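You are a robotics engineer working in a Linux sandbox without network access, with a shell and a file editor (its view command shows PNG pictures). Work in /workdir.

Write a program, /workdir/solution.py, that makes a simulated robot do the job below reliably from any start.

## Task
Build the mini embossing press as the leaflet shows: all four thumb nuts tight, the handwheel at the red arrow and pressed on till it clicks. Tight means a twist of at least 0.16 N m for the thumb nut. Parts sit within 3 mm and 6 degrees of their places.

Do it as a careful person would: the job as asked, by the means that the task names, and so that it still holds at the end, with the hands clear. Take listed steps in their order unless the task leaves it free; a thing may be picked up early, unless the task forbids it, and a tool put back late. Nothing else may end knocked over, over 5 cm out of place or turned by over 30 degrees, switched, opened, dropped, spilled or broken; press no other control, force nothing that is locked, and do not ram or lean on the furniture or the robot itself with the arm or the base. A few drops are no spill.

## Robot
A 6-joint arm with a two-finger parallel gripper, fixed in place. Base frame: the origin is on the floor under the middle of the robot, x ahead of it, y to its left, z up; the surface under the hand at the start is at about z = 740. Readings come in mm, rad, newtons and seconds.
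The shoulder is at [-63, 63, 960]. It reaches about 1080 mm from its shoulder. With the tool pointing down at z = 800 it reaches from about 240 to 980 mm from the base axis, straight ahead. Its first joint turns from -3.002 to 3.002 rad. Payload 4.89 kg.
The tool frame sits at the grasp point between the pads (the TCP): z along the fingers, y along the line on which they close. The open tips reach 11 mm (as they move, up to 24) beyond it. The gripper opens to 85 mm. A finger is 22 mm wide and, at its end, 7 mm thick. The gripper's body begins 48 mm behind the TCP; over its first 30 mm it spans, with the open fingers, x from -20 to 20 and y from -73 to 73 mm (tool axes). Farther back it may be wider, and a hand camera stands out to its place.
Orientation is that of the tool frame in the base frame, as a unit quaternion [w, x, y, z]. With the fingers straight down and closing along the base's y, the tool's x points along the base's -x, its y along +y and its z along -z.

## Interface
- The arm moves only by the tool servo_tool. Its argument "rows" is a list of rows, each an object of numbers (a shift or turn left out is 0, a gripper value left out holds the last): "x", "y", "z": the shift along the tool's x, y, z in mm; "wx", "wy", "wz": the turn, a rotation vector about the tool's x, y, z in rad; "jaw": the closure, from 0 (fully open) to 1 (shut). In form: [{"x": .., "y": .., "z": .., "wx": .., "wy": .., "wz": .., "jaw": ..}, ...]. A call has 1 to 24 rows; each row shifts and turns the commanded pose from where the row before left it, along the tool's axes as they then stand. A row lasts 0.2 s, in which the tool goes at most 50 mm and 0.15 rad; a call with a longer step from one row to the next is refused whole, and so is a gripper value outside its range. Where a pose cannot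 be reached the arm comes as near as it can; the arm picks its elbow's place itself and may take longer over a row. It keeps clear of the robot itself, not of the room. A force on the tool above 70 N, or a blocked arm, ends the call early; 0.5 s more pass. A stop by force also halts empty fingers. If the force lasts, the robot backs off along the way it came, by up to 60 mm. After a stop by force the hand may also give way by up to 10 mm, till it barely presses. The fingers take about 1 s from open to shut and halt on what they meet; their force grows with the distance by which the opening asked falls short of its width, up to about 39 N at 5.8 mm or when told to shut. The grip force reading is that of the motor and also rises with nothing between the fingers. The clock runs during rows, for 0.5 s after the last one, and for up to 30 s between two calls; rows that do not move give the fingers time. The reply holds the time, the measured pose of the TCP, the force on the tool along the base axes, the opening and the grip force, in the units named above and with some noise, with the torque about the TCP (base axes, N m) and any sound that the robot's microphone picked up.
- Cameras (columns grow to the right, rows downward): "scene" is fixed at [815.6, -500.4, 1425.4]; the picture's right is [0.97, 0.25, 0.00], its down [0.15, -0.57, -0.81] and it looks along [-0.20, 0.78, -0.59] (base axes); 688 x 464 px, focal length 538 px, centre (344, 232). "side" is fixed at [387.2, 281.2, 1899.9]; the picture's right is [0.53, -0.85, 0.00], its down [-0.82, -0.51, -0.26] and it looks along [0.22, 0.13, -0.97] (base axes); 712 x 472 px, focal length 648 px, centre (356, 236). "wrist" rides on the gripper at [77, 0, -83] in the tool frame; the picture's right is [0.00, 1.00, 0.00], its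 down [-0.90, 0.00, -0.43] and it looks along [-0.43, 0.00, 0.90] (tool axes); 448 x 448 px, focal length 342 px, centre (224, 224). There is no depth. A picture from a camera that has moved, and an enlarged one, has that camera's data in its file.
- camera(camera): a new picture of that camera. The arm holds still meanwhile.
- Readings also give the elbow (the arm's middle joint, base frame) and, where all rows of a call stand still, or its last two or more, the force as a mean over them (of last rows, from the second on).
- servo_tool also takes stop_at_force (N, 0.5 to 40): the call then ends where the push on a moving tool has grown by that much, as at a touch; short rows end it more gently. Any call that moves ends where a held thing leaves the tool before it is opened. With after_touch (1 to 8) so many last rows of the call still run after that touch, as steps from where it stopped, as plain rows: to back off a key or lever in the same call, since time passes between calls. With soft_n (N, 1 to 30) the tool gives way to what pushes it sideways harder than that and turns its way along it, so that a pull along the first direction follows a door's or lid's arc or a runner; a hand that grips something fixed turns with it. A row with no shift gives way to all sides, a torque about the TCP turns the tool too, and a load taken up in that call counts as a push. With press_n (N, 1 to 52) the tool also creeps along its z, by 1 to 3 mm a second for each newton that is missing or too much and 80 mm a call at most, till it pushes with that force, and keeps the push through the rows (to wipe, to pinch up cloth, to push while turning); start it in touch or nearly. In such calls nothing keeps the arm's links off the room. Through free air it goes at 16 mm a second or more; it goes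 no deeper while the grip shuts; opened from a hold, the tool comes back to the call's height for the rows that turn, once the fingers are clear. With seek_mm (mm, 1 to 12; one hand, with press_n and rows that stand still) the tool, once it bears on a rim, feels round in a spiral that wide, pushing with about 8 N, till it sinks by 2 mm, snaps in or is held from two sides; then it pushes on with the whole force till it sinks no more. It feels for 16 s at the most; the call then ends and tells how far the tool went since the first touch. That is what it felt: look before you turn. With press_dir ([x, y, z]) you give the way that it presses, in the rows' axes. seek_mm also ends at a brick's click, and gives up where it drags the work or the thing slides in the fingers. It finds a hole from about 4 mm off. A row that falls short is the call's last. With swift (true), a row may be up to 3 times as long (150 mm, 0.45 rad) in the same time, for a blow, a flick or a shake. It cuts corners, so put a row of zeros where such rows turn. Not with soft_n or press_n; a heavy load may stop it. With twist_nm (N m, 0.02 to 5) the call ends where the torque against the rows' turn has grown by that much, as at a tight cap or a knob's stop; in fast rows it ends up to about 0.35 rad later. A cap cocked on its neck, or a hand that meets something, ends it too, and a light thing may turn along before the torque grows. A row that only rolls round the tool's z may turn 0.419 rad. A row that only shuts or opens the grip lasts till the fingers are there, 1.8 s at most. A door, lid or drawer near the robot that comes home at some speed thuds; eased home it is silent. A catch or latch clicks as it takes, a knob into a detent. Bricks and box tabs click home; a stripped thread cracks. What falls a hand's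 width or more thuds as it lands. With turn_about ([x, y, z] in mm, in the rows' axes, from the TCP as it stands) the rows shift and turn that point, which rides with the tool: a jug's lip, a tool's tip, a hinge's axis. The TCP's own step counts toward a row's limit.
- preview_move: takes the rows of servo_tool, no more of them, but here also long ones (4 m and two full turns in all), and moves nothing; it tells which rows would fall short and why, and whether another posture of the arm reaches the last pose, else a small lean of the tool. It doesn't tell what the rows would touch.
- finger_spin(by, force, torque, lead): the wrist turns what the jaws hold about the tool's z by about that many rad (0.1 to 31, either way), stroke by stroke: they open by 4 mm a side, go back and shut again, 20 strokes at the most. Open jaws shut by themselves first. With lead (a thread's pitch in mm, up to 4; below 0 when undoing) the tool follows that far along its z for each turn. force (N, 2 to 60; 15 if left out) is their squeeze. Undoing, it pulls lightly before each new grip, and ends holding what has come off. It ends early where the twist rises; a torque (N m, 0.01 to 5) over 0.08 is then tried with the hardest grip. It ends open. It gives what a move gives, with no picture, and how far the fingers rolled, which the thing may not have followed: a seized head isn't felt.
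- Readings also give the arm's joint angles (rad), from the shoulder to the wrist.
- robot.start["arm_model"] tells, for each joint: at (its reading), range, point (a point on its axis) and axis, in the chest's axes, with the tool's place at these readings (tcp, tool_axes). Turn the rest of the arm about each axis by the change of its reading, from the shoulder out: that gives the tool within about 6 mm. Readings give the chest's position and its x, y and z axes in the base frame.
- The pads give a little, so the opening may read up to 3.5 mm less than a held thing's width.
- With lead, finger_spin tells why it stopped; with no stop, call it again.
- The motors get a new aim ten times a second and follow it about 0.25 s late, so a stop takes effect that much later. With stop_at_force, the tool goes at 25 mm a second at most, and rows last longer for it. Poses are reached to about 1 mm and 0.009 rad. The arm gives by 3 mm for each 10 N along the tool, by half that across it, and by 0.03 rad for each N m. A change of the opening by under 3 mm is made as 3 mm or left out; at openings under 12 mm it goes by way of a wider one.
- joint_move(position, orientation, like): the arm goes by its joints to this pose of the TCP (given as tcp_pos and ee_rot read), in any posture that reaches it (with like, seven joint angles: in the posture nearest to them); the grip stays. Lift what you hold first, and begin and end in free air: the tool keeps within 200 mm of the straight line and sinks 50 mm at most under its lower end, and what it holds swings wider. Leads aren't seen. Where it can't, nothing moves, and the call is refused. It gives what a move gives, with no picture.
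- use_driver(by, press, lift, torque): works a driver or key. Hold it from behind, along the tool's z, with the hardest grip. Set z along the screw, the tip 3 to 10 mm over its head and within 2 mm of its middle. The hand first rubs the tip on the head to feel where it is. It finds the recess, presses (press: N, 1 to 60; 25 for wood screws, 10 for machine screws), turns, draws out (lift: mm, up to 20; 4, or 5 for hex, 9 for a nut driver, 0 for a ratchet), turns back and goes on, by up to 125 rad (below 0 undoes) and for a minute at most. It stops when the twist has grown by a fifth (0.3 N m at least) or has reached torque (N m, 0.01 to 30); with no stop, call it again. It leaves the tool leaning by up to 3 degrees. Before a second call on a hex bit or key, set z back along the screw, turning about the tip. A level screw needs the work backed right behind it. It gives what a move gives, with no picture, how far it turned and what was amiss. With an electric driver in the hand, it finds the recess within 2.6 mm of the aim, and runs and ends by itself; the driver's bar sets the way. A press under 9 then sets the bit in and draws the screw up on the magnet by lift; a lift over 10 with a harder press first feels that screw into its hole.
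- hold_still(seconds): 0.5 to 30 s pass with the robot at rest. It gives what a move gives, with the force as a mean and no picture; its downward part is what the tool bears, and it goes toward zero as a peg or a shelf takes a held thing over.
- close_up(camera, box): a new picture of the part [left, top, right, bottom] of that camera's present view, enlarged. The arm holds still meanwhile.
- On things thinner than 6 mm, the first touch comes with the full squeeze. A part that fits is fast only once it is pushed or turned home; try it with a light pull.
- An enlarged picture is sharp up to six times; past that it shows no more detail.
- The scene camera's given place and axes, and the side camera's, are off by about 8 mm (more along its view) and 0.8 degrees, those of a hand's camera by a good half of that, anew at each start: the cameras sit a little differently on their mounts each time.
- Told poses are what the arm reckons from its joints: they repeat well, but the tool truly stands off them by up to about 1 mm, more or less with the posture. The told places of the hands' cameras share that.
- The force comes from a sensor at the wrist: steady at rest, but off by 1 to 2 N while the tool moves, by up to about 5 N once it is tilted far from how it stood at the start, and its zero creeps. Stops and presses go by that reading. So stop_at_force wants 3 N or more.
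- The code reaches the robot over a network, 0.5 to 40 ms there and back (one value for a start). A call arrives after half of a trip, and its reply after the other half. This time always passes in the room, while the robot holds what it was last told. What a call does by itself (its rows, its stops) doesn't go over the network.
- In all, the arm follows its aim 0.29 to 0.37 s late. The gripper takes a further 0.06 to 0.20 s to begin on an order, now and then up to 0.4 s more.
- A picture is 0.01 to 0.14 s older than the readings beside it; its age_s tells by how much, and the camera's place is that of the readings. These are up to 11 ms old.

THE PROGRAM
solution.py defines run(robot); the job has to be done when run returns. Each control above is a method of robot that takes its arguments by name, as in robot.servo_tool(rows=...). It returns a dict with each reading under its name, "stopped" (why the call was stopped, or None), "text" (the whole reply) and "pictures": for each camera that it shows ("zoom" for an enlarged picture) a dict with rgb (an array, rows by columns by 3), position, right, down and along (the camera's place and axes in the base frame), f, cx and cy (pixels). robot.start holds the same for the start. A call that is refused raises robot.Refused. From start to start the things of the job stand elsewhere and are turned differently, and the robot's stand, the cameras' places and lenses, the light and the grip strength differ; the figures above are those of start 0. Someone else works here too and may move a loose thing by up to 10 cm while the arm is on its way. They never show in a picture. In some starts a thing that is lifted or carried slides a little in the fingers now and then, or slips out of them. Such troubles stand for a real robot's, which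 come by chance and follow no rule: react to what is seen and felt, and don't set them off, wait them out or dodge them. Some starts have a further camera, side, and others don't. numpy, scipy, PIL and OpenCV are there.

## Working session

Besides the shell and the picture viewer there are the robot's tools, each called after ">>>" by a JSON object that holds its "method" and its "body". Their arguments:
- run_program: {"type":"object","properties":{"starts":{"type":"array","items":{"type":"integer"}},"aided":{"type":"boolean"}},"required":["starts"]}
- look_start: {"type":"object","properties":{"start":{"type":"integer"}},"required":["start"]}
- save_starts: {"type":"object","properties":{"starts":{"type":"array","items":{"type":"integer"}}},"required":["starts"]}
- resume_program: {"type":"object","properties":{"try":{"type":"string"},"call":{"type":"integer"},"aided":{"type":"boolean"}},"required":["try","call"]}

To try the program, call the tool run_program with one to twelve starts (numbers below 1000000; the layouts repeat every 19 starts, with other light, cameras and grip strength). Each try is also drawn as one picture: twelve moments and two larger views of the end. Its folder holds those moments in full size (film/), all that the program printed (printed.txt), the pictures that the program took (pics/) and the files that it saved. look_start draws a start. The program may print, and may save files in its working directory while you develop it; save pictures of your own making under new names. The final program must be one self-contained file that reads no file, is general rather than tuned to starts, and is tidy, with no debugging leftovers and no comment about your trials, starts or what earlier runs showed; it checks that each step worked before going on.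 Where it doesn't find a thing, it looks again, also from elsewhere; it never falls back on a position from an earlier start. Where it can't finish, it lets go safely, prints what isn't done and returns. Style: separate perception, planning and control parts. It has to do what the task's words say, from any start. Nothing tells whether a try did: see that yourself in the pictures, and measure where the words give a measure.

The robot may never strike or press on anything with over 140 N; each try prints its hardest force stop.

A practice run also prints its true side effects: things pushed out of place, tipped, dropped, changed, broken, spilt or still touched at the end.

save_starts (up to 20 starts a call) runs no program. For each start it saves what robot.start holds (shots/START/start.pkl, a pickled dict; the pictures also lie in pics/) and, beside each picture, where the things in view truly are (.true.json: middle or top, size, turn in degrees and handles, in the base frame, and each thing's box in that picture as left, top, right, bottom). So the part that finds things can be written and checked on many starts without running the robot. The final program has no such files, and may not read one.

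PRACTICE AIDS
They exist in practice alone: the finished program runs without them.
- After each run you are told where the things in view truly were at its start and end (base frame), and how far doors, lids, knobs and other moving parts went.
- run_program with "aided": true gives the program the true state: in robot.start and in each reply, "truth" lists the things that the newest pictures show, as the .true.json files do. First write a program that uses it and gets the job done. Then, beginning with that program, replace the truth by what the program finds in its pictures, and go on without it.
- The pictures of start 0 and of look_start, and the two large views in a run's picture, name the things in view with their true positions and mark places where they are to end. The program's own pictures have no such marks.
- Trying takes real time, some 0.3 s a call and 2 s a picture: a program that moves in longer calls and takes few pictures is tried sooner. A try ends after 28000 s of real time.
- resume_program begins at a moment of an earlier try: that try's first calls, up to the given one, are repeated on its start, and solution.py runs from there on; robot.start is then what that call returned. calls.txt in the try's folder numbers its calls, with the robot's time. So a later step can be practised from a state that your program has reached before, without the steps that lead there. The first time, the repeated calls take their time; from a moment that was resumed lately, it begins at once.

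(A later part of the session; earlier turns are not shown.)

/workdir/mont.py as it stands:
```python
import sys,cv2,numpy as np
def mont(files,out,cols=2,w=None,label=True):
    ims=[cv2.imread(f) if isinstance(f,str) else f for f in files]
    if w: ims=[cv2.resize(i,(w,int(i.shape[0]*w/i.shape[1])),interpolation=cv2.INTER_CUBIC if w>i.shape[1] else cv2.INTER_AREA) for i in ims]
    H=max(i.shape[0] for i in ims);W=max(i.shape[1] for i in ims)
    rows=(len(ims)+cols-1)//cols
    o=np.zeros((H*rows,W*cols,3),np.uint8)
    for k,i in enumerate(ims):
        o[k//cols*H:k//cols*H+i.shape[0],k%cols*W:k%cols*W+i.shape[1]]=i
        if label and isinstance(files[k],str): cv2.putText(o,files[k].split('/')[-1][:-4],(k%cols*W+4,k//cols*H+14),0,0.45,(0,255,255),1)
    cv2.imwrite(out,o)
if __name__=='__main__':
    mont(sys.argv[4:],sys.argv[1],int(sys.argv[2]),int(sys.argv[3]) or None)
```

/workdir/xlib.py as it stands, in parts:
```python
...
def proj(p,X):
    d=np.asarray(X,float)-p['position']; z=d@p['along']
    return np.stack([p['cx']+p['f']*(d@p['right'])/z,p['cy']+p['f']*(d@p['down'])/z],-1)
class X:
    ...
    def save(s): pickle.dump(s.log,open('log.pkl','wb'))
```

```bash
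cd /workdir; d=$(ls -d runs/* | tail -1); cut -c1-110 $d/printed.txt | head -70; cat > showlog.py <<'EOF'
import sys,pickle,re,cv2,numpy as np
from mont import mont
log=pickle.load(open(sys.argv[1]+'/log.pkl','rb'))
ims=[]
for i,e in enumerate(log):
    if re.fullmatch(sys.argv[2],e['tag']):
        im=e['pic']['rgb'][...,::-1].copy(); cv2.putText(im,f"{i} {e['tag']}",(4,14),0,0.45,(0,255,255),1); ims.append(im)
mont(ims,sys.argv[3],int(sys.argv[4]),int(sys.argv[5]) if len(sys.argv)>5 else None)
EOF
python3 showlog.py $d '(foot|pink|cap|nut|pinkside)z' v/a.png 4;python3 showlog.py $d '(long|short|plate|table|wheel|tip)z' v/b.png 5 380; python3 showlog.py $d 'grip\d.*' v/c.png 3 600
```

```text
go [ 500.  400. 1050.] err [-0.1 -0.2  0. ] [ 0.    0.   -0.19] None F [0.3, 0.2, 0.2] [-0.04, 0.01, 0.01] w 8
go [568.21 355.58 950.09] err [-0.21 -0.88  0.71] [0.09 0.11 0.07] None F [1.3, -0.2, 0.0] [0.01, 0.21, 0.09] 
go [623.21 467.06 968.69] err [-0.81 -0.76 -0.79] [-0.15 -0.14 -0.  ] None F [0.2, -0.6, 0.2] [0.07, 0.06, 0.0
go [711.52 448.13 981.85] err [-0.22 -0.43 -0.05] [-0.03  0.18 -0.04] None F [-0.4, -0.6, 0.3] [0.09, -0.06, -
go [691.53 400.47 990.48] err [ 0.57 -0.57 -0.38] [ 0.1   0.15 -0.01] None F [-0.2, 0.3, 0.3] [-0.04, -0.05, -
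go [692.25 338.86 981.85] err [ 0.25 -0.66  0.25] [-0.06 -0.07  0.09] None F [0.5, 0.6, 0.1] [-0.1, 0.06, 0.01
go [ 692.25  338.86 1031.85] err [ 0.55 -0.96 -0.25] [ 0.02 -0.11  0.04] None F [-0.1, 0.3, -0.6] [-0.04, -0.0
go [521.08 467.08 867.86] err [ 1.02 -0.88  0.04] [-0.34  0.23 -0.06] None F [2.0, 0.6, 0.1] [-0.1, 0.29, 0.15
go [526.47 541.13 878.31] err [ 0.73 -0.73 -0.61] [-0.31 -0.03  0.25] None F [0.9, -0.9, 0.1] [0.1, 0.16, 0.05
go [601.52 547.52 880.67] err [-0.52 -0.62  0.13] [-0.02  0.18 -0.01] None F [-1.1, -0.2, 1.0] [0.07, -0.2, 0.
go [479.08 510.08 867.86] err [-0.28 -0.98  0.34] [-0.01  0.2   0.16] None F [1.6, 0.3, 0.1] [-0.02, 0.24, 0.1
go [484.47 584.13 878.31] err [-0.27 -0.93  0.59] [-0.17 -0.06  0.16] None F [1.2, -1.0, 0.2] [0.12, 0.21, 0.0
go [559.52 590.52 880.67] err [-0.62 -0.42  0.53] [ 0.13 -0.12  0.11] None F [-0.8, -0.5, 1.1] [0.13, -0.14, -
go [414.08 486.08 859.86] err [-0.18 -1.88  0.64] [ 0.12 -0.21 -0.12] None F [2.1, 0.3, -0.2] [-0.05, 0.29, 0.
go [419.47 560.13 870.31] err [-0.17 -1.33  0.49] [-0.07 -0.21  0.09] None F [0.7, -0.9, -0.1] [0.08, 0.1, 0.0
go [494.52 566.52 872.67] err [-0.82 -1.22  0.43] [-0.11  0.16  0.15] None F [-0.5, -0.1, 0.3] [0.06, -0.1, -0
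go [370.08 568.08 857.86] err [ 0.12 -1.48  1.04] [-0.1  -0.07 -0.03] None F [1.9, 0.2, 0.0] [-0.03, 0.27, 0.1
go [375.47 642.13 868.31] err [-1.07 -1.63  0.79] [-0.14 -0.16  0.44] None F [1.1, -1.1, -0.2] [0.12, 0.16, 0.
go [450.52 648.52 870.67] err [-1.32 -1.22  1.23] [-0.11 -0.08  0.29] None F [-1.1, -0.1, 0.6] [0.05, -0.18, 0
go [276.08 371.08 851.86] err [-0.08 -3.08  1.44] [-0.06  0.15  0.41] None F [1.7, 0.5, -0.3] [-0.06, 0.22, 0.
go [281.47 445.13 862.31] err [ 0.83  0.37 -0.61] [-0.02 -0.1  -0.03] None F [0.6, -1.4, 0.2] [0.18, 0.1, 0.07
go [356.52 451.52 864.67] err [ 0.38  0.28 -0.07] [-0.07 -0.09 -0.19] None F [-0.6, -0.9, 0.4] [0.15, -0.11, -
go [ 500.  200. 1000.] err [-0.5  0.3  0.7] [0. 0. 0.] None F [0.0, 0.2, -0.3] [-0.06, 0.02, 0.01] w 85.2 t 62
go [692.52 -24.48 877.38] err [-1.42 -0.52  2.02] [-0.1  -0.07 -0.03] None F [1.7, 1.0, 0.0] [-0.14, 0.26, 0.1
go [699.8  89.2 884.4] err [-0.5 -0.1  2. ] [ 0.04 -0.53  0.  ] None F [0.8, -1.3, 0.4] [0.18, 0.16, 0.07] w 8
go [758.07  64.74 902.81] err [-0.27 -0.94  2.09] [ 0.04 -0.24 -0.16] None F [-0.1, -0.1, 0.3] [0.01, -0.02, -
go [772.17  42.98 904.36] err [-0.67 -0.78  1.94] [ 0.05 -0.2   0.  ] None F [-0.3, 0.0, 0.5] [0.01, -0.03, -0
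go [718.52  28.52 877.38] err [-0.52 -0.22  2.02] [-0.33 -0.28 -0.24] None F [2.1, 0.6, 0.3] [-0.12, 0.31, 0.1
go [725.8 142.2 884.4] err [-0.7  0.2  1.5] [-0.27 -0.4  -0.08] None F [0.9, -1.6, 0.3] [0.2, 0.13, 0.09] w 85
go [784.07 117.74 902.81] err [-1.17 -0.64  1.39] [-0.21 -0.29  0.01] None F [-0.6, -0.6, 0.1] [0.08, -0.08, 0
go [798.17  95.98 904.36] err [-1.07 -0.18  2.04] [-0.17 -0.37 -0.22] None F [-0.3, 0.0, 0.2] [0.0, -0.04, 0.0
go [737.52 109.52 884.38] err [-1.42 -0.02  1.42] [-0.29 -0.38 -0.25] None F [2.3, 0.6, 0.0] [-0.1, 0.32, 0.16
go [744.8 223.2 891.4] err [-1.5 -0.   1.2] [-0.46 -0.35 -0.28] None F [0.6, -1.9, 0.2] [0.22, 0.12, 0.09] w 8
go [803.07 198.74 909.81] err [-1.17 -0.94  1.39] [-0.28 -0.23 -0.32] None F [-0.3, -0.4, 0.5] [0.07, -0.04, 0
go [817.17 176.98 911.36] err [-1.27 -0.48  1.14] [-0.15 -0.48 -0.22] None F [-0.4, 0.4, 0.7] [-0.04, -0.08, 0
go [772.52 229.52 893.38] err [-0.92 -0.42  1.22] [-0.28 -0.11 -0.24] None F [2.0, -0.1, 0.2] [-0.03, 0.27, 0.
go [779.8 343.2 900.4] err [-0.8 -0.6  0.8] [-0.41 -0.46 -0.09] None F [0.7, -1.6, 0.0] [0.19, 0.12, 0.09] w 8
go [838.07 318.74 918.81] err [-0.37 -0.64  0.89] [-0.2  -0.15 -0.33] None F [-0.2, -0.7, 0.0] [0.09, -0.02, 0
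go [852.17 296.98 920.36] err [-0.87 -0.58  1.24] [-0.29 -0.39 -0.32] None F [-0.1, 0.0, 0.4] [0.01, -0.02, 0.
go [844.52  -5.48 874.38] err [-2.62 -0.62  3.32] [-0.48 -0.58 -0.23] None F [2.0, 0.8, 0.0] [-0.1, 0.3, 0.13]
go [851.8 108.2 881.4] err [ 0.1 -0.4  0.3] [ 0.21  0.03 -0.24] None F [0.6, -1.6, 0.3] [0.18, 0.14, 0.09] w 8
go [910.07  83.74 899.81] err [ 0.23 -0.74 -0.41] [ 0.16  0.15 -0.2 ] None F [-0.7, -0.4, 0.1] [0.08, -0.08, 0
go [924.17  61.98 901.36] err [-2.27  0.12 -1.16] [-0.33 -0.79 -4.15] None F [-0.2, -0.3, 0.4] [0.04, -0.01, 0
go [657.16 -67.84 849.39] err [-9.86 18.24 -3.49] [-0.54 -1.09 -4.1 ] None F [2.6, 0.2, -0.4] [-0.03, 0.33, 0.
go [783.41 -61.59 858.6 ] err [-0.01  0.09 -1.3 ] [0.01 0.36 0.35] None F [1.6, 1.3, -0.3] [-0.17, 0.24, 0.06]
go [825.52 -89.67 849.39] err [ 0.38  0.87 -0.79] [0.11 0.04 0.12] None F [0.8, 1.2, 0.3] [-0.16, 0.1, 0.11] w
go [ 760. -100. 1000.] err [ 1.  -0.5 -0.9] [0.2  0.26 0.06] None F [0.1, -0.1, 0.2] [0.02, 0.06, -0.01] w 85.
jaw [761.0, -100.4, 998.8] [-0.003, -0.132, 0.991, 0.001] None F [0.3, 0.1, 0.1] [-0.01, 0.09, 0.0] w 85.2 0.1
jaw [761.0, -100.4, 998.9] [-0.003, -0.132, 0.991, 0.001] None F [0.3, 0.1, 0.1] [0.0, 0.08, -0.01] w 50.4 0.1
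jaw [761.0, -100.4, 998.9] [-0.003, -0.132, 0.991, 0.001] None F [0.4, 0.0, 0.0] [0.0, 0.09, -0.02] w 18.4 0.0
jaw [761.0, -100.4, 998.9] [-0.003, -0.132, 0.991, 0.001] None F [0.3, -0.1, 0.0] [0.02, 0.07, -0.01] w 0.0 29
go [ 760. -100. 1000.] err [ 0.9  0.  -1. ] [-0.11  0.23  0.11] None F [-0.2, 0.3, 0.1] [-0.07, 0.0, 0.03] w 0
jaw [760.9, -100.0, 998.9] [0.002, 0.794, -0.608, -0.001] None F [-0.2, 0.1, 0.0] [-0.03, 0.01, 0.03] w 85.2 0
jaw [760.9, -100.0, 998.9] [0.002, 0.794, -0.608, -0.001] None F [-0.2, 0.2, 0.0] [-0.06, 0.0, 0.03] w 50.0 0.
jaw [760.9, -100.0, 998.9] [0.002, 0.794, -0.608, -0.001] None F [-0.3, 0.2, 0.2] [-0.05, -0.02, 0.04] w 18.0 
jaw [760.9, -100.0, 998.9] [0.002, 0.794, -0.608, -0.001] None F [-0.3, 0.2, 0.0] [-0.06, -0.01, 0.04] w 0.0 3
```

View /workdir/v/a.png

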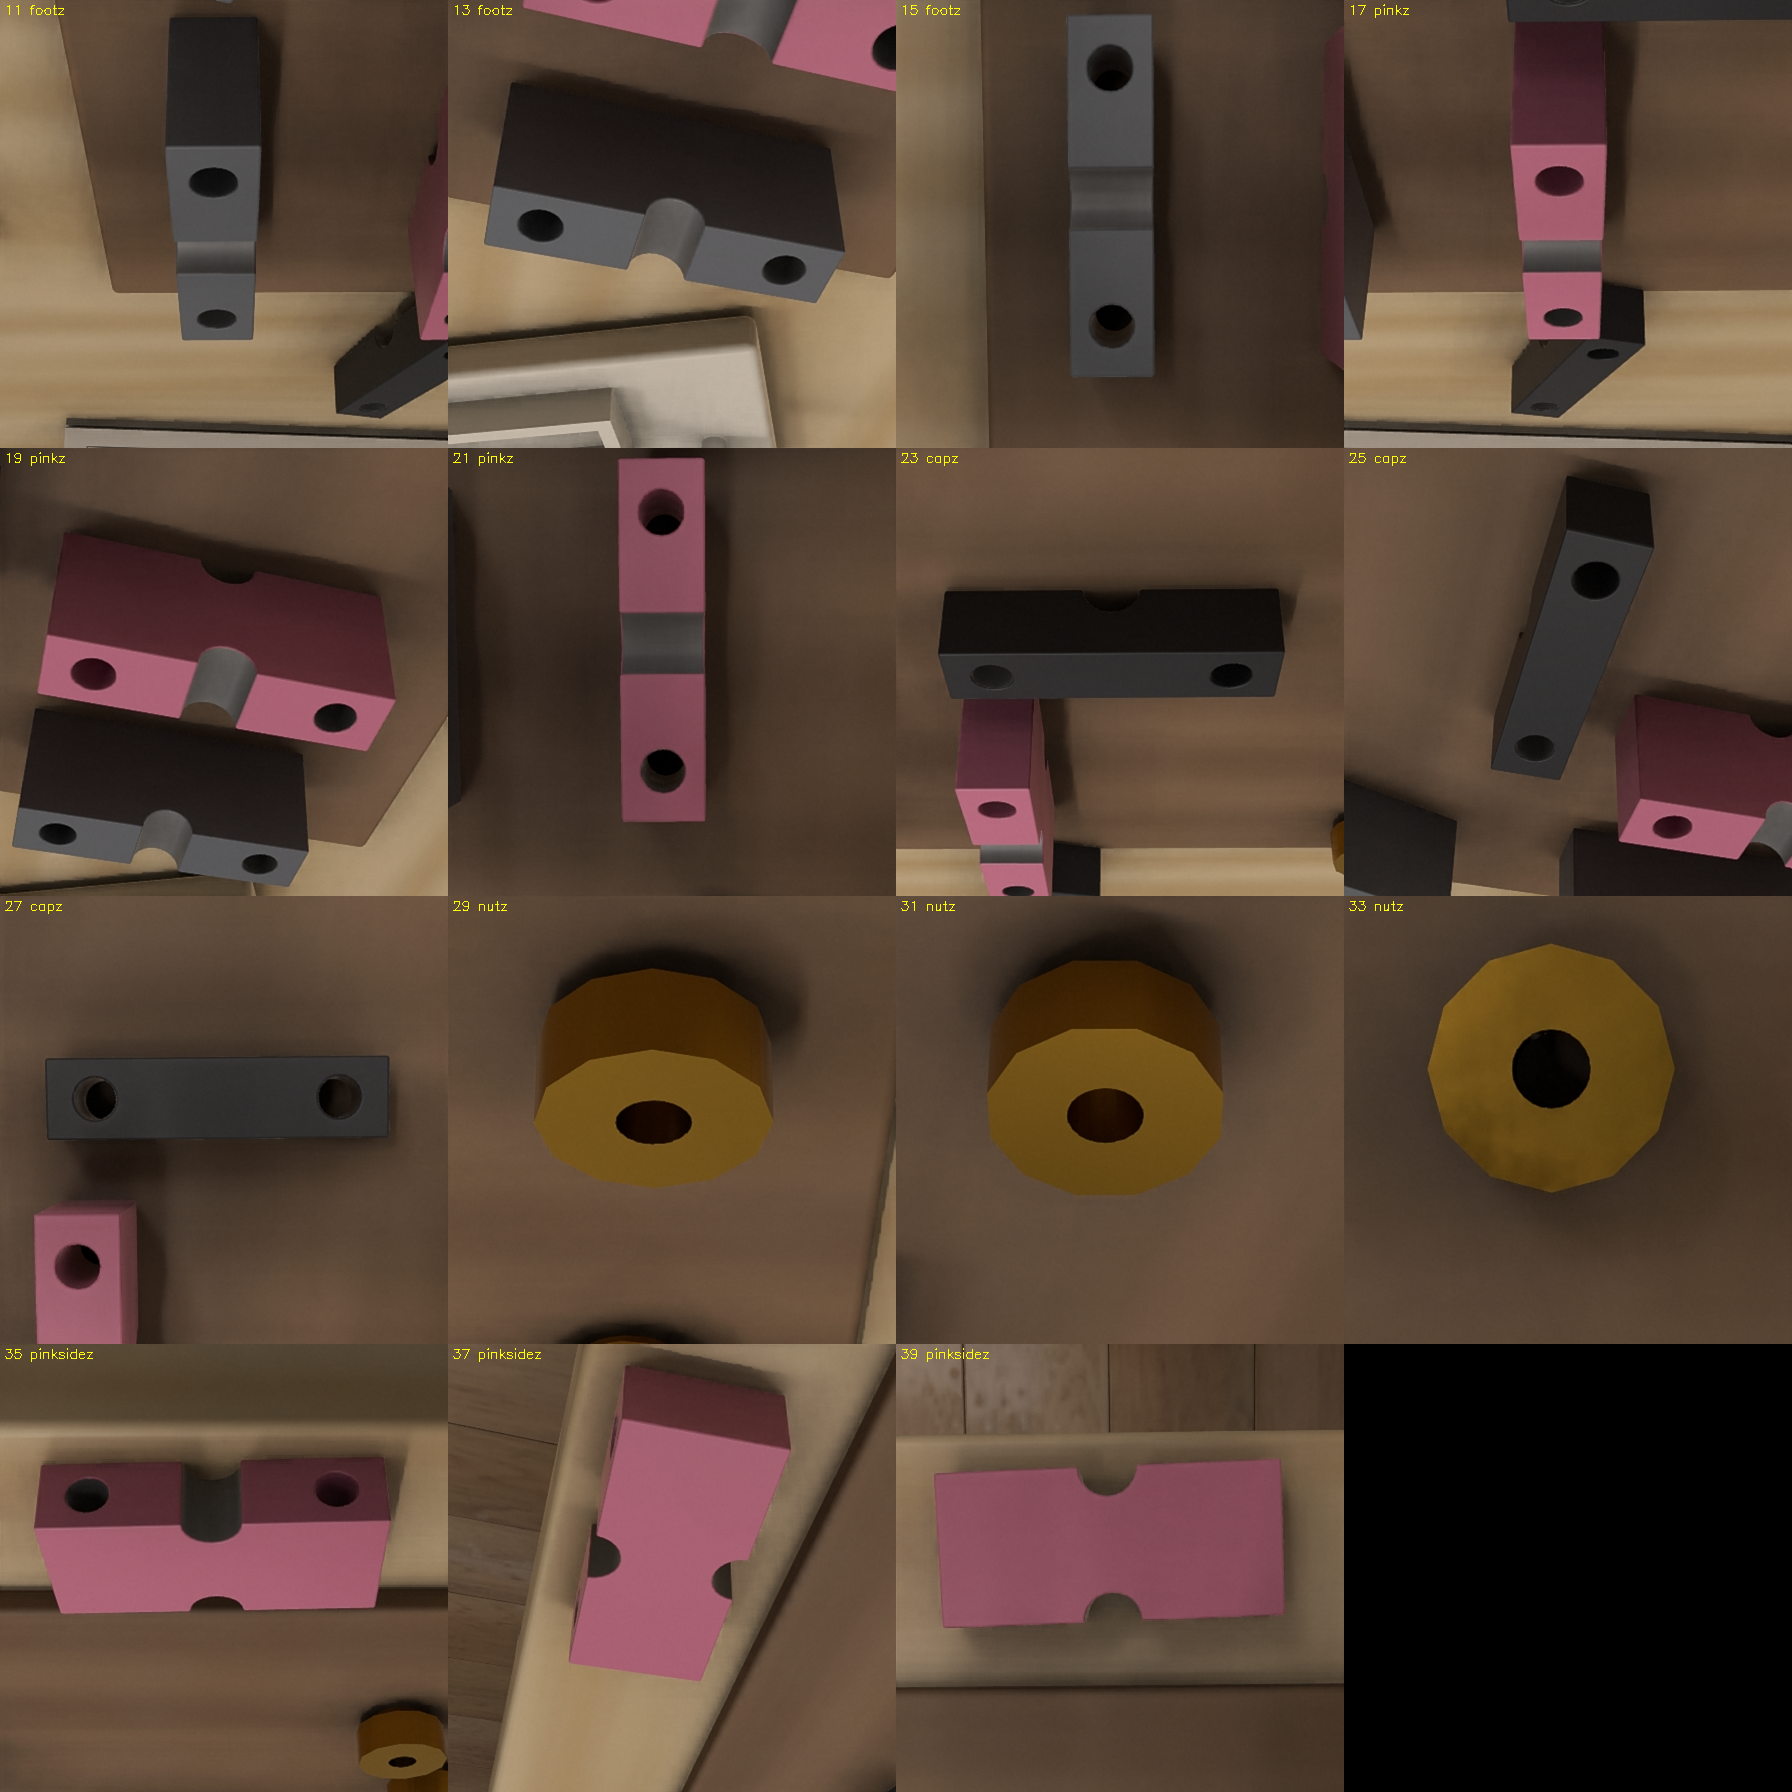

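View /workdir/v/b.png

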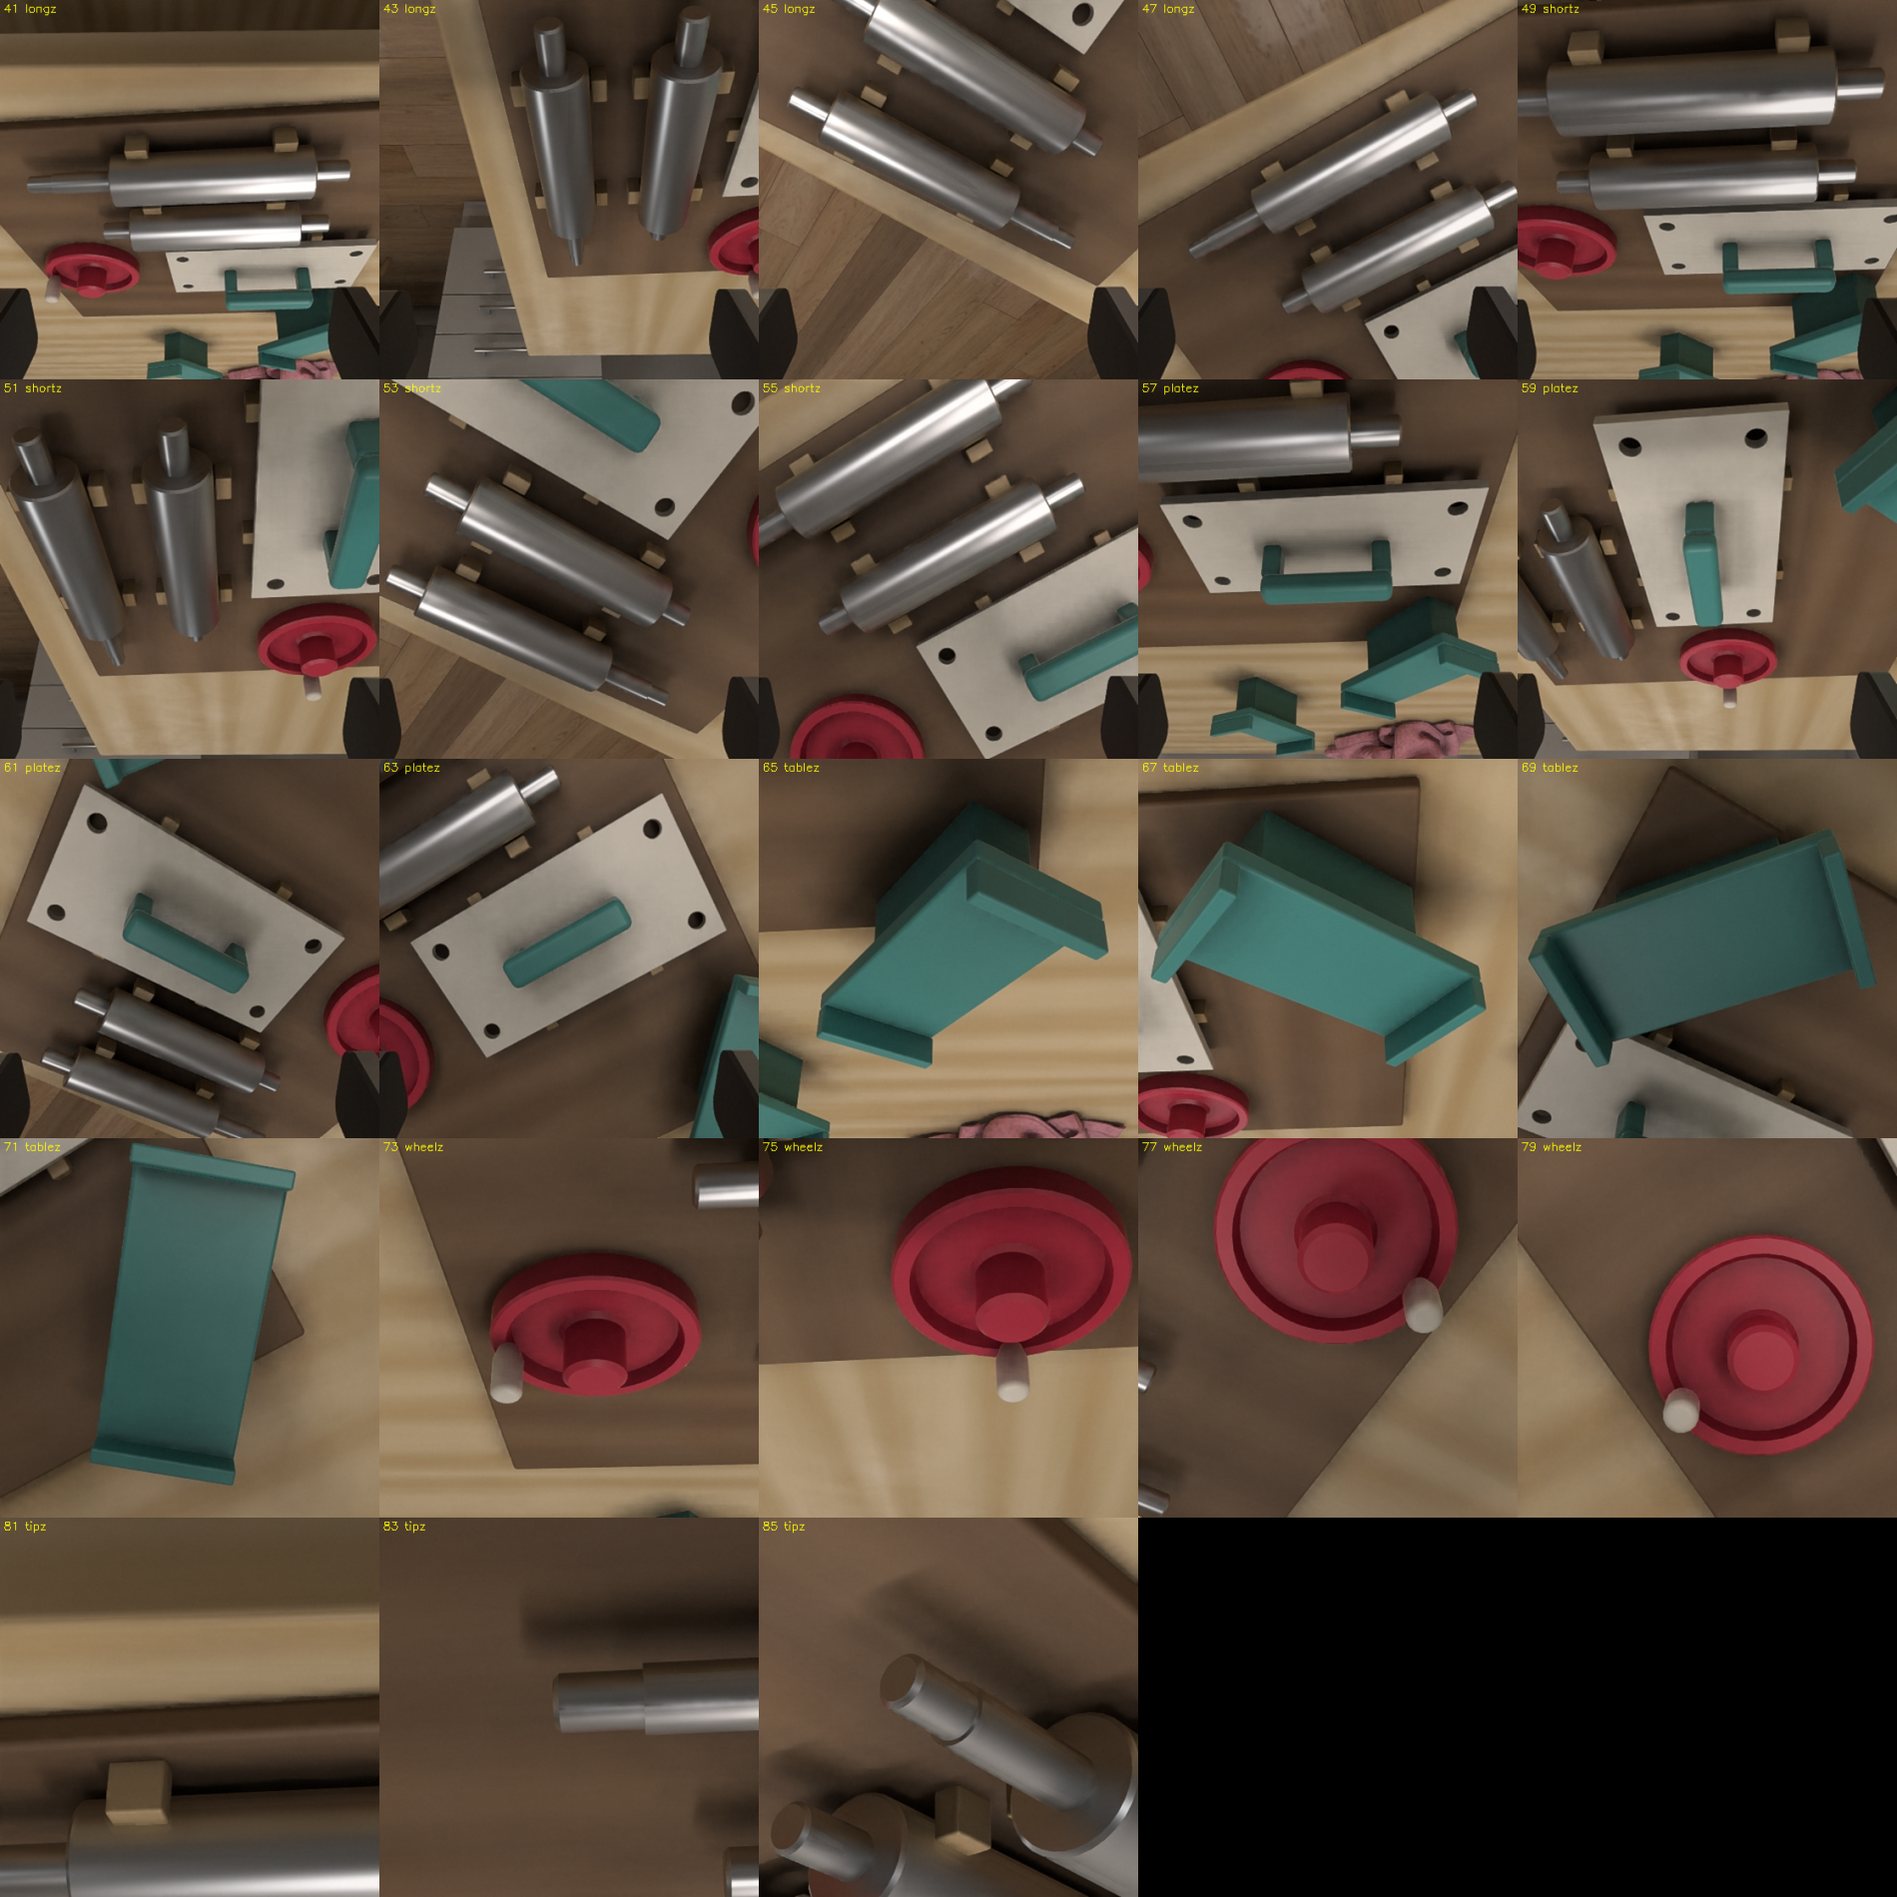

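View /workdir/v/c.png

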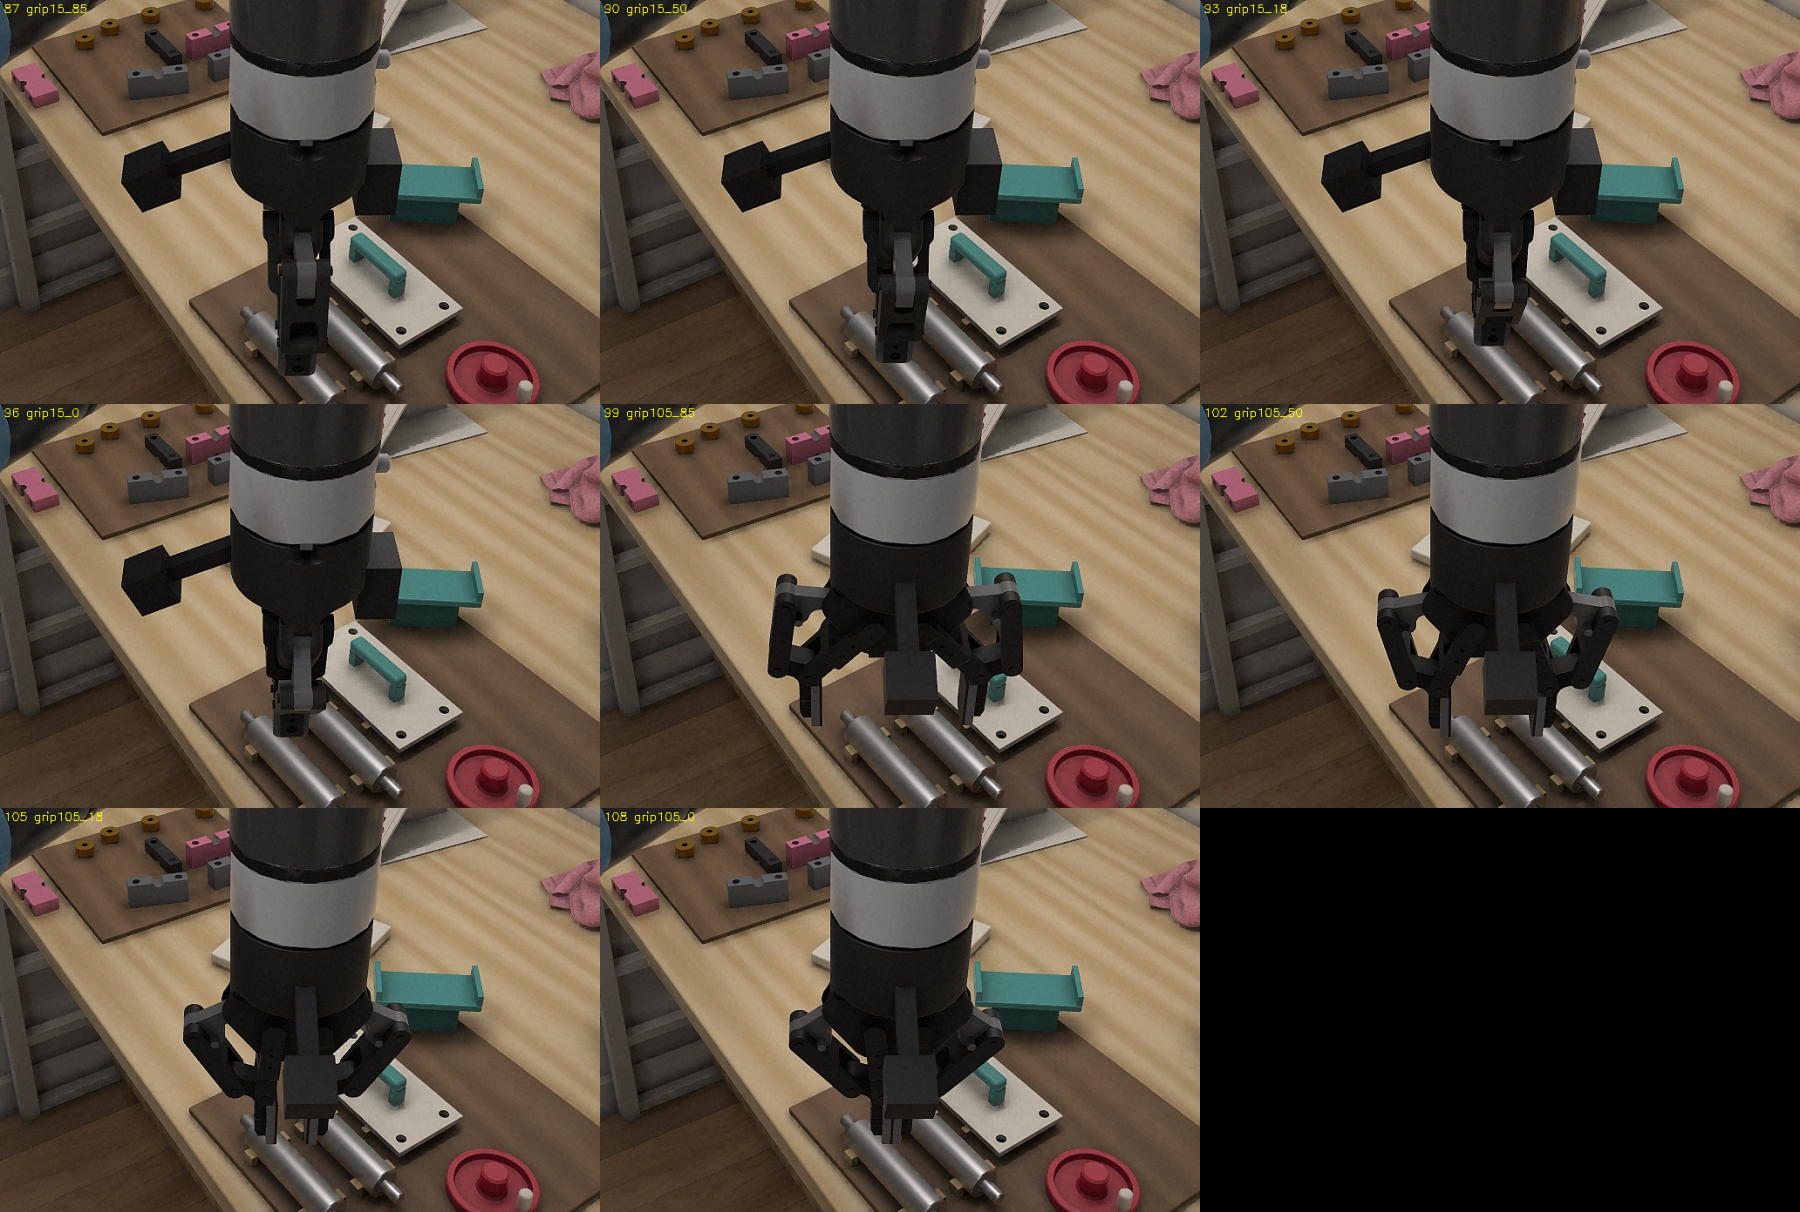

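```bash
cd /workdir
cat > meas.py <<'EOF'
import numpy as np, cv2, pickle
from scipy.spatial.transform import Rotation as Rot
np.set_printoptions(precision=2,suppress=True,linewidth=160)
def T_(R=np.eye(3),p=(0,0,0)):
    T=np.eye(4);T[:3,:3]=R;T[:3,3]=p;return T
def ex(v): return T_(Rot.from_rotvec(v[3:]).as_matrix(),v[:3])
def Rz(a): return Rot.from_euler('z',a,degrees=True).as_matrix()
def ap(T,P): return P@T[:3,:3].T+T[:3,3]
E=np.eye(3)
class M:
    def __init__(s): s.P=[];s.T=[];s.N=[];s.sol=[];s.limb=[]
    def line(s,a,b,n=10,N=(0,0,0)):
        a=np.array(a,float);b=np.array(b,float)
        for t in (np.arange(n)+1)/(n+1): s.P.append(a+t*(b-a));s.T.append((b-a)/np.linalg.norm(b-a));s.N.append(N)
    def loop(s,pts,n=10,N=(0,0,0)):
        for i in range(len(pts)): s.line(pts[i],pts[(i+1)%len(pts)],n,N)
    def circ(s,c,ax,r,n=20,a0=0,a1=2*np.pi,N=(0,0,0)):
        u,v=E[(ax+1)%3],E[(ax+2)%3]
        for t in a0+(a1-a0)*(np.arange(n)+.5)/n:
            s.P.append(np.array(c)+r*(u*np.cos(t)+v*np.sin(t)));s.T.append(-u*np.sin(t)+v*np.cos(t));s.N.append(N)
    def rect(s,x0,x1,y0,y1,z,n=10): s.loop([(x0,y0,z),(x1,y0,z),(x1,y1,z),(x0,y1,z)],n)
    def box(s,x0,x1,y0,y1,z0,z1,n=10,top=True,bot=True,vert=True):
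        s.sol.append(('b',np.array([x0,y0,z0]),np.array([x1,y1,z1])))
        if top:s.rect(x0,x1,y0,y1,z1,n)
        if bot:s.rect(x0,x1,y0,y1,z0,n)
        if vert:
            for x in (x0,x1):
                for y in (y0,y1): s.line((x,y,z0),(x,y,z1),max(2,n//3))
    def cyl(s,c,ax,r,a,b,n=10):
        s.sol.append(('c',np.array(c,float),ax,r,a,b)); 
        if n: s.limb.append((np.array(c,float),ax,r,a,b,n))
    def pts(s,eye):
        P=list(s.P);T=list(s.T);N=list(s.N)
        for c,ax,r,a,b,n in s.limb:
            d=eye-c;d[ax]=0;L=np.linalg.norm(d);u=d/L;v=np.cross(E[ax],u);k=min(r/L,.99)
            for sg in (-1,1):
                for t in (np.arange(n)+1)/(n+1):
                    P.append(c+r*(u*k+sg*v*np.sqrt(1-k*k))+E[ax]*(a+t*(b-a)));T.append(E[ax]);N.append((0,0,0))
        return np.array(P),np.array(T),np.array(N,float)
    def vis(s,P,N,eye,m=0.25):
        D=eye-P;D/=np.linalg.norm(D,axis=1)[:,None]
        ok=(np.sum(N*D,1)>0.2)|(np.abs(N).sum(1)==0)
        D=np.where(np.abs(D)<1e-9,1e-9,D)
        for so in s.sol:
            if so[0]=='b':
                t0=(so[1]+m-P)/D;t1=(so[2]-m-P)/D
                a=np.minimum(t0,t1).max(1);b=np.maximum(t0,t1).min(1)
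            else:
                _,c,ax,r,z0,z1=so;Q=P-c
                t0=(z0+m-Q[:,ax])/D[:,ax];t1=(z1-m-Q[:,ax])/D[:,ax]
                k=[i for i in range(3) if i!=ax];A=(D[:,k]**2).sum(1);B=(D[:,k]*Q[:,k]).sum(1);C=(Q[:,k]**2).sum(1)-(r-m)**2
                di=B*B-A*C;sq=np.sqrt(np.maximum(di,0))
                a=np.maximum(np.minimum(t0,t1),(-B-sq)/A);b=np.minimum(np.maximum(t0,t1),(-B+sq)/A)
            ok&=~((b>a)&(b>0))
        return ok
def camT(p): return T_(np.stack([p['right'],p['down'],p['along']],1),p['position'])
def prj(p,X): return X[:,:2]/X[:,2:]*p['f']+[p['cx']-.5,p['cy']-.5]
def search(img,uv,n,L,sig):
    s=np.arange(-L-1,L+2,1.0);t=np.stack([-n[:,1],n[:,0]],1)
    pr=0
    for o in (-1.5,0,1.5):
        g=(uv[:,None]+n[:,None]*s[None,:,None]+o*t[:,None]).astype(np.float32)
        pr=pr+cv2.remap(img,g[...,0],g[...,1],cv2.INTER_LINEAR,borderMode=cv2.BORDER_REPLICATE)/3
    g=np.linalg.norm(pr[:,2:]-pr[:,:-2],axis=2)/(pr.mean((1,2))[:,None]+25)
    pk=(g[:,1:-1]>=g[:,2:])&(g[:,1:-1]>g[:,:-2])
    sc=np.where(pk,np.minimum(g[:,1:-1],0.5)*np.exp(-s[2:-2]**2/2/sig**2),0)
    i=sc.argmax(1)+1;r=np.arange(len(uv))
    a,b,c=g[r,i-1],g[r,i],g[r,i+1]
    off=s[i+1]+np.clip(0.5*(a-c)/np.minimum(a-2*b+c,-1e-6),-.5,.5)
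    return off,np.where(sc.max(1)>0,np.clip((b-0.04)/0.12,0,1),0)
def fit(items,he,free_he,sched=(14,10,8,6,5,4,3,3,3),perview=0.0):
    """items: dict(build,par,free,T,pics,dof)"""
    for it in items: it.setdefault('pv',[np.zeros(6) for _ in it['pics']])
    for L in sched:
        idx=6;J=[];r=[];W=[]
        for it in items:
            it['i0']=idx; idx+=6+len(it['free'])+6*len(it['pics'])
        H=np.zeros((idx,idx));g=np.zeros(idx)
        for it in items:
            m=it['build'](**it['par']); ms=[it['build'](**{**it['par'],k:it['par'][k]+0.01}) for k in it['free']]
            it['res']=[]
            for vi,p in enumerate(it['pics']):
                img=p.setdefault('img',cv2.GaussianBlur(p['rgb'].astype(np.float32),(0,0),0.7))
                def rel(h,T,pv): return np.linalg.inv(camT(p)@ex(h)@ex(pv))@T
                pv=it['pv'][vi]
                A=rel(he,it['T'],pv);eye=np.linalg.inv(A)[:3,3]
                P,Tn,N=m.pts(eye);uv=prj(p,ap(A,P));d=prj(p,ap(A,P+0.1*Tn))-uv
                ok=m.vis(P,N,eye)&(uv.min(1)>4)&(uv[:,0]<img.shape[1]-5)&(uv[:,1]<img.shape[0]-5)
                n=np.stack([-d[:,1],d[:,0]],1);n/=np.linalg.norm(n,axis=1)[:,None]+1e-12
                off,w=search(img,uv,n,L,L/2);w=w*ok/(1+(off/(L/4))**2)**2
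                Jv=np.zeros((len(P),idx));f=lambda A,P:((prj(p,ap(A,P))-uv)*n).sum(1)
                for k in range(6):
                    e=np.eye(6)[k]*(1e-2 if k<3 else 1e-4)
                    Jv[:,k]=f(rel(he+e,it['T'],pv),P)/e[k]
                    Jv[:,it['i0']+k]=f(rel(he,it['T']@ex(e),pv),P)/e[k]
                    Jv[:,it['i0']+6+len(ms)+6*vi+k]=Jv[:,k]
                for k,mm in enumerate(ms): Jv[:,it['i0']+6+k]=f(A,mm.pts(eye)[0])/0.01
                H+=Jv.T@(Jv*w[:,None]);g+=Jv.T@(w*off)
                it['res'].append((uv[ok],off[ok],w[ok],n[ok]))
                j=it['i0']+6+len(ms)+6*vi+np.arange(6); pw=1/(np.array([1,1,1,.002,.002,.002])*max(perview,1e-4))**2
                H[j,j]+=pw;g[j]-=pw*pv
            j=it['i0']+np.arange(6);H[j,j]+=np.where(it.get('dof',np.ones(6)),[.01,.01,.01,10,10,10],1e14)
            j=it['i0']+6+np.arange(len(ms));H[j,j]+=1 if L<9 else 1e4
        j=np.arange(6);H[j,j]+=np.array([.05,.05,.05,1e4,1e4,1e4]) if free_he else 1e14
        x=np.linalg.solve(H,g);he=he+x[:6]
        for it in items:
            i=it['i0'];it['T']=it['T']@ex(x[i:i+6])
            for k,nm in enumerate(it['free']): it['par'][nm]+=x[i+6+k]
            for vi in range(len(it['pics'])): it['pv'][vi]=it['pv'][vi]+x[i+6+len(it['free'])+6*vi:][:6]
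    return he
def draw(it,sc=2):
    out=[]
    for p,(uv,off,w,n) in zip(it['pics'],it['res']):
        im=cv2.resize(p['rgb'][...,::-1],None,fx=sc,fy=sc,interpolation=cv2.INTER_CUBIC)
        for a,b in zip(uv,w): cv2.circle(im,tuple(np.round(((a+.5)*sc-.5)*16).astype(int)),18,(0,255,0) if b>.4 else (0,0,255),-1,cv2.LINE_AA,4)
        out.append(im)
    return out
def rep(it):
    print({k:round(float(v),2) for k,v in it['par'].items()},it['T'][:3,3],Rot.from_matrix(it['T'][:3,:3]).as_euler('ZYX',degrees=True),'rms',[round(float(np.sqrt((w*o*o).sum()/w.sum())),2) for _,o,w,_ in it['res']])
def base(a=85,b=75,h=12,px=64,py=26,pr=4,ph=121,tr=3,sx=40,sy0=28,sy1=62,sw=4,sh=22,ax0=75,ax1=83,aw=5):
    m=M();m.box(-a,a,-b,b,0,h,20,bot=False,vert=False)
    for s in (-1,1):
        y0,y1=sorted((s*sy0,s*sy1))
        m.rect(-sx,sx,y0,y1,sh,12);m.rect(-sx+sw,sx-sw,y0+sw,y1-sw,sh,12)
        for t in (-1,1):
            m.cyl((t*px,s*py,0),2,pr,h,ph-3,20);m.circ((t*px,s*py,ph),2,tr,12)
    m.loop([(ax0,-aw,h),(ax1,0,h),(ax0,aw,h)],4)
    return m
def block(w=9,l=38,h=17,hy=26,hr=4.75,nr=6.5,top=1,bot=0):
    m=M();m.box(-w,w,-l,l,-h,h,12,top=False,bot=False)
    for s,nt in ((1,top),(-1,bot)):
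        for t in (-1,1):
            m.line((-w,t*l,s*h),(w,t*l,s*h),6); m.circ((0,t*hy,s*h),2,hr,20,N=(0,0,s))
            if nt:
                m.line((-w,t*nr,s*h),(w,t*nr,s*h),6,N=(0,0,s)); m.circ((t*w,0,s*h),0,nr,10,0,-s*np.pi,N=(t,0,0))
            for u in (-1,1): m.line((t*w,u*l,s*h),(t*w,u*nr*nt,s*h),10)
    return m
def nut(r=13.5,h=7.5,hr=4.2):
    m=M();m.cyl((0,0,0),2,r*.97,-h,h,0)
    for s in (-1,1):
        m.loop([(r*np.cos(a),r*np.sin(a),s*h) for a in np.arange(12)*np.pi/6],4);m.circ((0,0,s*h),2,hr,N=(0,0,s))
    return m
def roller(r=15,a=53,jr=6,e0=76,e1=92,tr=5,e2=106,ch=1,long=1):
    m=M();m.cyl((0,0,0),0,r,-a,a,20);m.cyl((0,0,0),0,jr,-e0,-a,8);m.cyl((0,0,0),0,jr,a,e1,8)
    for s in (-1,1): m.circ((s*a,0,0),0,r-ch,24)
    m.circ((-e0,0,0),0,jr-ch,16)
    if long: m.cyl((0,0,0),0,tr,e1,e2,6);m.circ((e2,0,0),0,tr-ch,16);m.circ((e1,0,0),0,jr,16)
    else: m.circ((e1,0,0),0,jr-ch,16)
    return m
def table(a=54,b=26,z0=41,z1=47,z2=61,fw=6,fa=35,fb=12):
    m=M();m.box(-a,a,-b,b,z0,z1,14,top=False,vert=False);m.box(-fa,fa,-fb,fb,0,z0,14,top=False)
    m.rect(-a+fw,a-fw,-b,b,z1,14)
    for s in (-1,1): m.box(*sorted((s*a,s*(a-fw))),-b,b,z1,z2,10,bot=False)
    return m
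def plate(a=78,b=40,h=6,px=64,py=26,hr=5,ha=33,hb=7,z0=27,z1=37):
    m=M();m.box(-a,a,-b,b,0,h,20,vert=False);m.box(-ha,ha,-hb,hb,z0,z1,12,vert=False)
    for s in (-1,1):
        for t in (-1,1): m.circ((t*px,s*py,h),2,hr)
    return m
def wheel(R=41,h=13,ri=34,ro=40,hr=13,hh=30,ht=11.5,px=34,pr=6,ph=40,pt=4,d=6):
    m=M();m.cyl((0,0,0),2,R,0,d,0);m.circ((0,0,h-1.5),2,R,50);m.circ((0,0,h),2,ri,50);m.circ((0,0,h),2,ro-1,50);m.circ((0,0,1),2,R,50)
    m.cyl((0,0,0),2,hr,d,hh-1.5,8);m.circ((0,0,hh),2,ht,30);m.circ((0,0,d),2,hr,30);m.cyl((px,0,0),2,pr,h,ph-2,8);m.circ((px,0,ph),2,pt,16)
    return m
import inspect
def item(build,T,pics,free=None,dof=None,**kw):
    par={k:v.default for k,v in inspect.signature(build).parameters.items()};par.update(kw)
    d=dict(build=build,par=par,free=[k for k in par if k not in ('top','bot','long')] if free is None else free,T=T,pics=pics)
    if dof is not None: d['dof']=np.array(dof)
    return d
EOF
cat > m1.py <<'EOF'
from meas import *
from mont import mont
log=pickle.load(open('runs/004_start0/log.pkl','rb'))
G=lambda t:[e['pic'] for e in log if e['tag']==t]
P2=[1,1,0,0,0,1]
its=[item(base,T_(Rz(69),(682,397,740)),G('base'),dof=P2)]
he=fit(its,np.zeros(6),True)
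print(he[:3],he[3:]*57.3);rep(its[0])
its[0]['pics']=G('basez')
its+=[item(block,T_(Rz(-45),(570,516,765)),G('footz'),dof=P2),item(block,T_(Rz(-45),(528,559,765)),G('pinkz'),dof=P2,bot=1),item(block,T_(Rz(-135),(463,535,757)),G('capz'),dof=P2,h=9,top=0,bot=1)]
he=fit(its,he,True,perview=0.1)
print(he[:3],he[3:]*57.3)
for it in its: rep(it); print(np.array(it['pv'])[:,:3].ravel())
np.save('he0.npy',he)
mont(draw(its[0])[:4],'v/a.png',2)
EOF
time python3 m1.py
```

```text
[ 1.5   3.63 -3.4 ] [-0.65 -0.03 -0.44]
{'a': 83.51, 'b': 73.43, 'h': 15.08, 'px': 65.42, 'py': 26.7, 'pr': 3.83, 'ph': 128.03, 'tr': 1.84, 'sx': 39.68, 'sy0': 26.65, 'sy1': 62.39, 'sw': 4.75, 'sh': 27.58, 'ax0': 76.36, 'ax1': 81.91, 'aw': 7.18} [682.79 397.48 740.  ] [70.04 -0.   -0.  ] rms [0.38, 0.26, 0.21, 0.21, 0.28]
[ 4.31  5.61 -1.41] [-0.29 -0.64  0.33]
{'a': 83.03, 'b': 73.24, 'h': 15.07, 'px': 64.92, 'py': 26.49, 'pr': 3.84, 'ph': 127.88, 'tr': 1.87, 'sx': 39.37, 'sy0': 26.44, 'sy1': 61.96, 'sw': 4.71, 'sh': 28.39, 'ax0': 75.98, 'ax1': 81.73, 'aw': 7.86} [682.89 397.49 740.  ] [69.13 -0.   -0.  ] rms [0.26, 0.25, 0.19, 0.17, 0.25]
[ 0.08 -0.37 -0.04 -0.08  0.2   0.12  0.01  0.02 -0.06 -0.02 -0.   -0.02 -0.2   0.26  0.02]
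{'w': 8.73, 'l': 37.18, 'h': 16.35, 'hy': 26.38, 'hr': 4.66, 'nr': 6.3, 'top': 1.0, 'bot': 0.0} [570.34 516.49 765.  ] [-45.15   0.     0.  ] rms [0.28, 0.28, 0.38]
[ 0.04  0.03  0.03  0.19  0.09 -0.02 -0.05 -0.23 -0.03]
{'w': 8.77, 'l': 36.99, 'h': 16.31, 'hy': 26.42, 'hr': 4.6, 'nr': 6.29, 'top': 1.0, 'bot': 1.0} [528.03 559.34 765.  ] [-45.15   0.     0.  ] rms [0.31, 0.21, 0.23]
[-0.07  0.24  0.03  0.02  0.04 -0.01  0.08 -0.17 -0.01]
{'w': 8.71, 'l': 36.91, 'h': 8.6, 'hy': 26.36, 'hr': 4.7, 'nr': 6.08, 'top': 0.0, 'bot': 1.0} [463.59 535.67 757.  ] [-135.   -0.   -0.] rms [0.33, 0.28, 0.44]
[ 0.07  0.21  0.05  0.11 -0.08 -0.02 -0.17 -0.23 -0.04]
real	0m5.050s
user	0m8.941s
sys	0m0.226s
```

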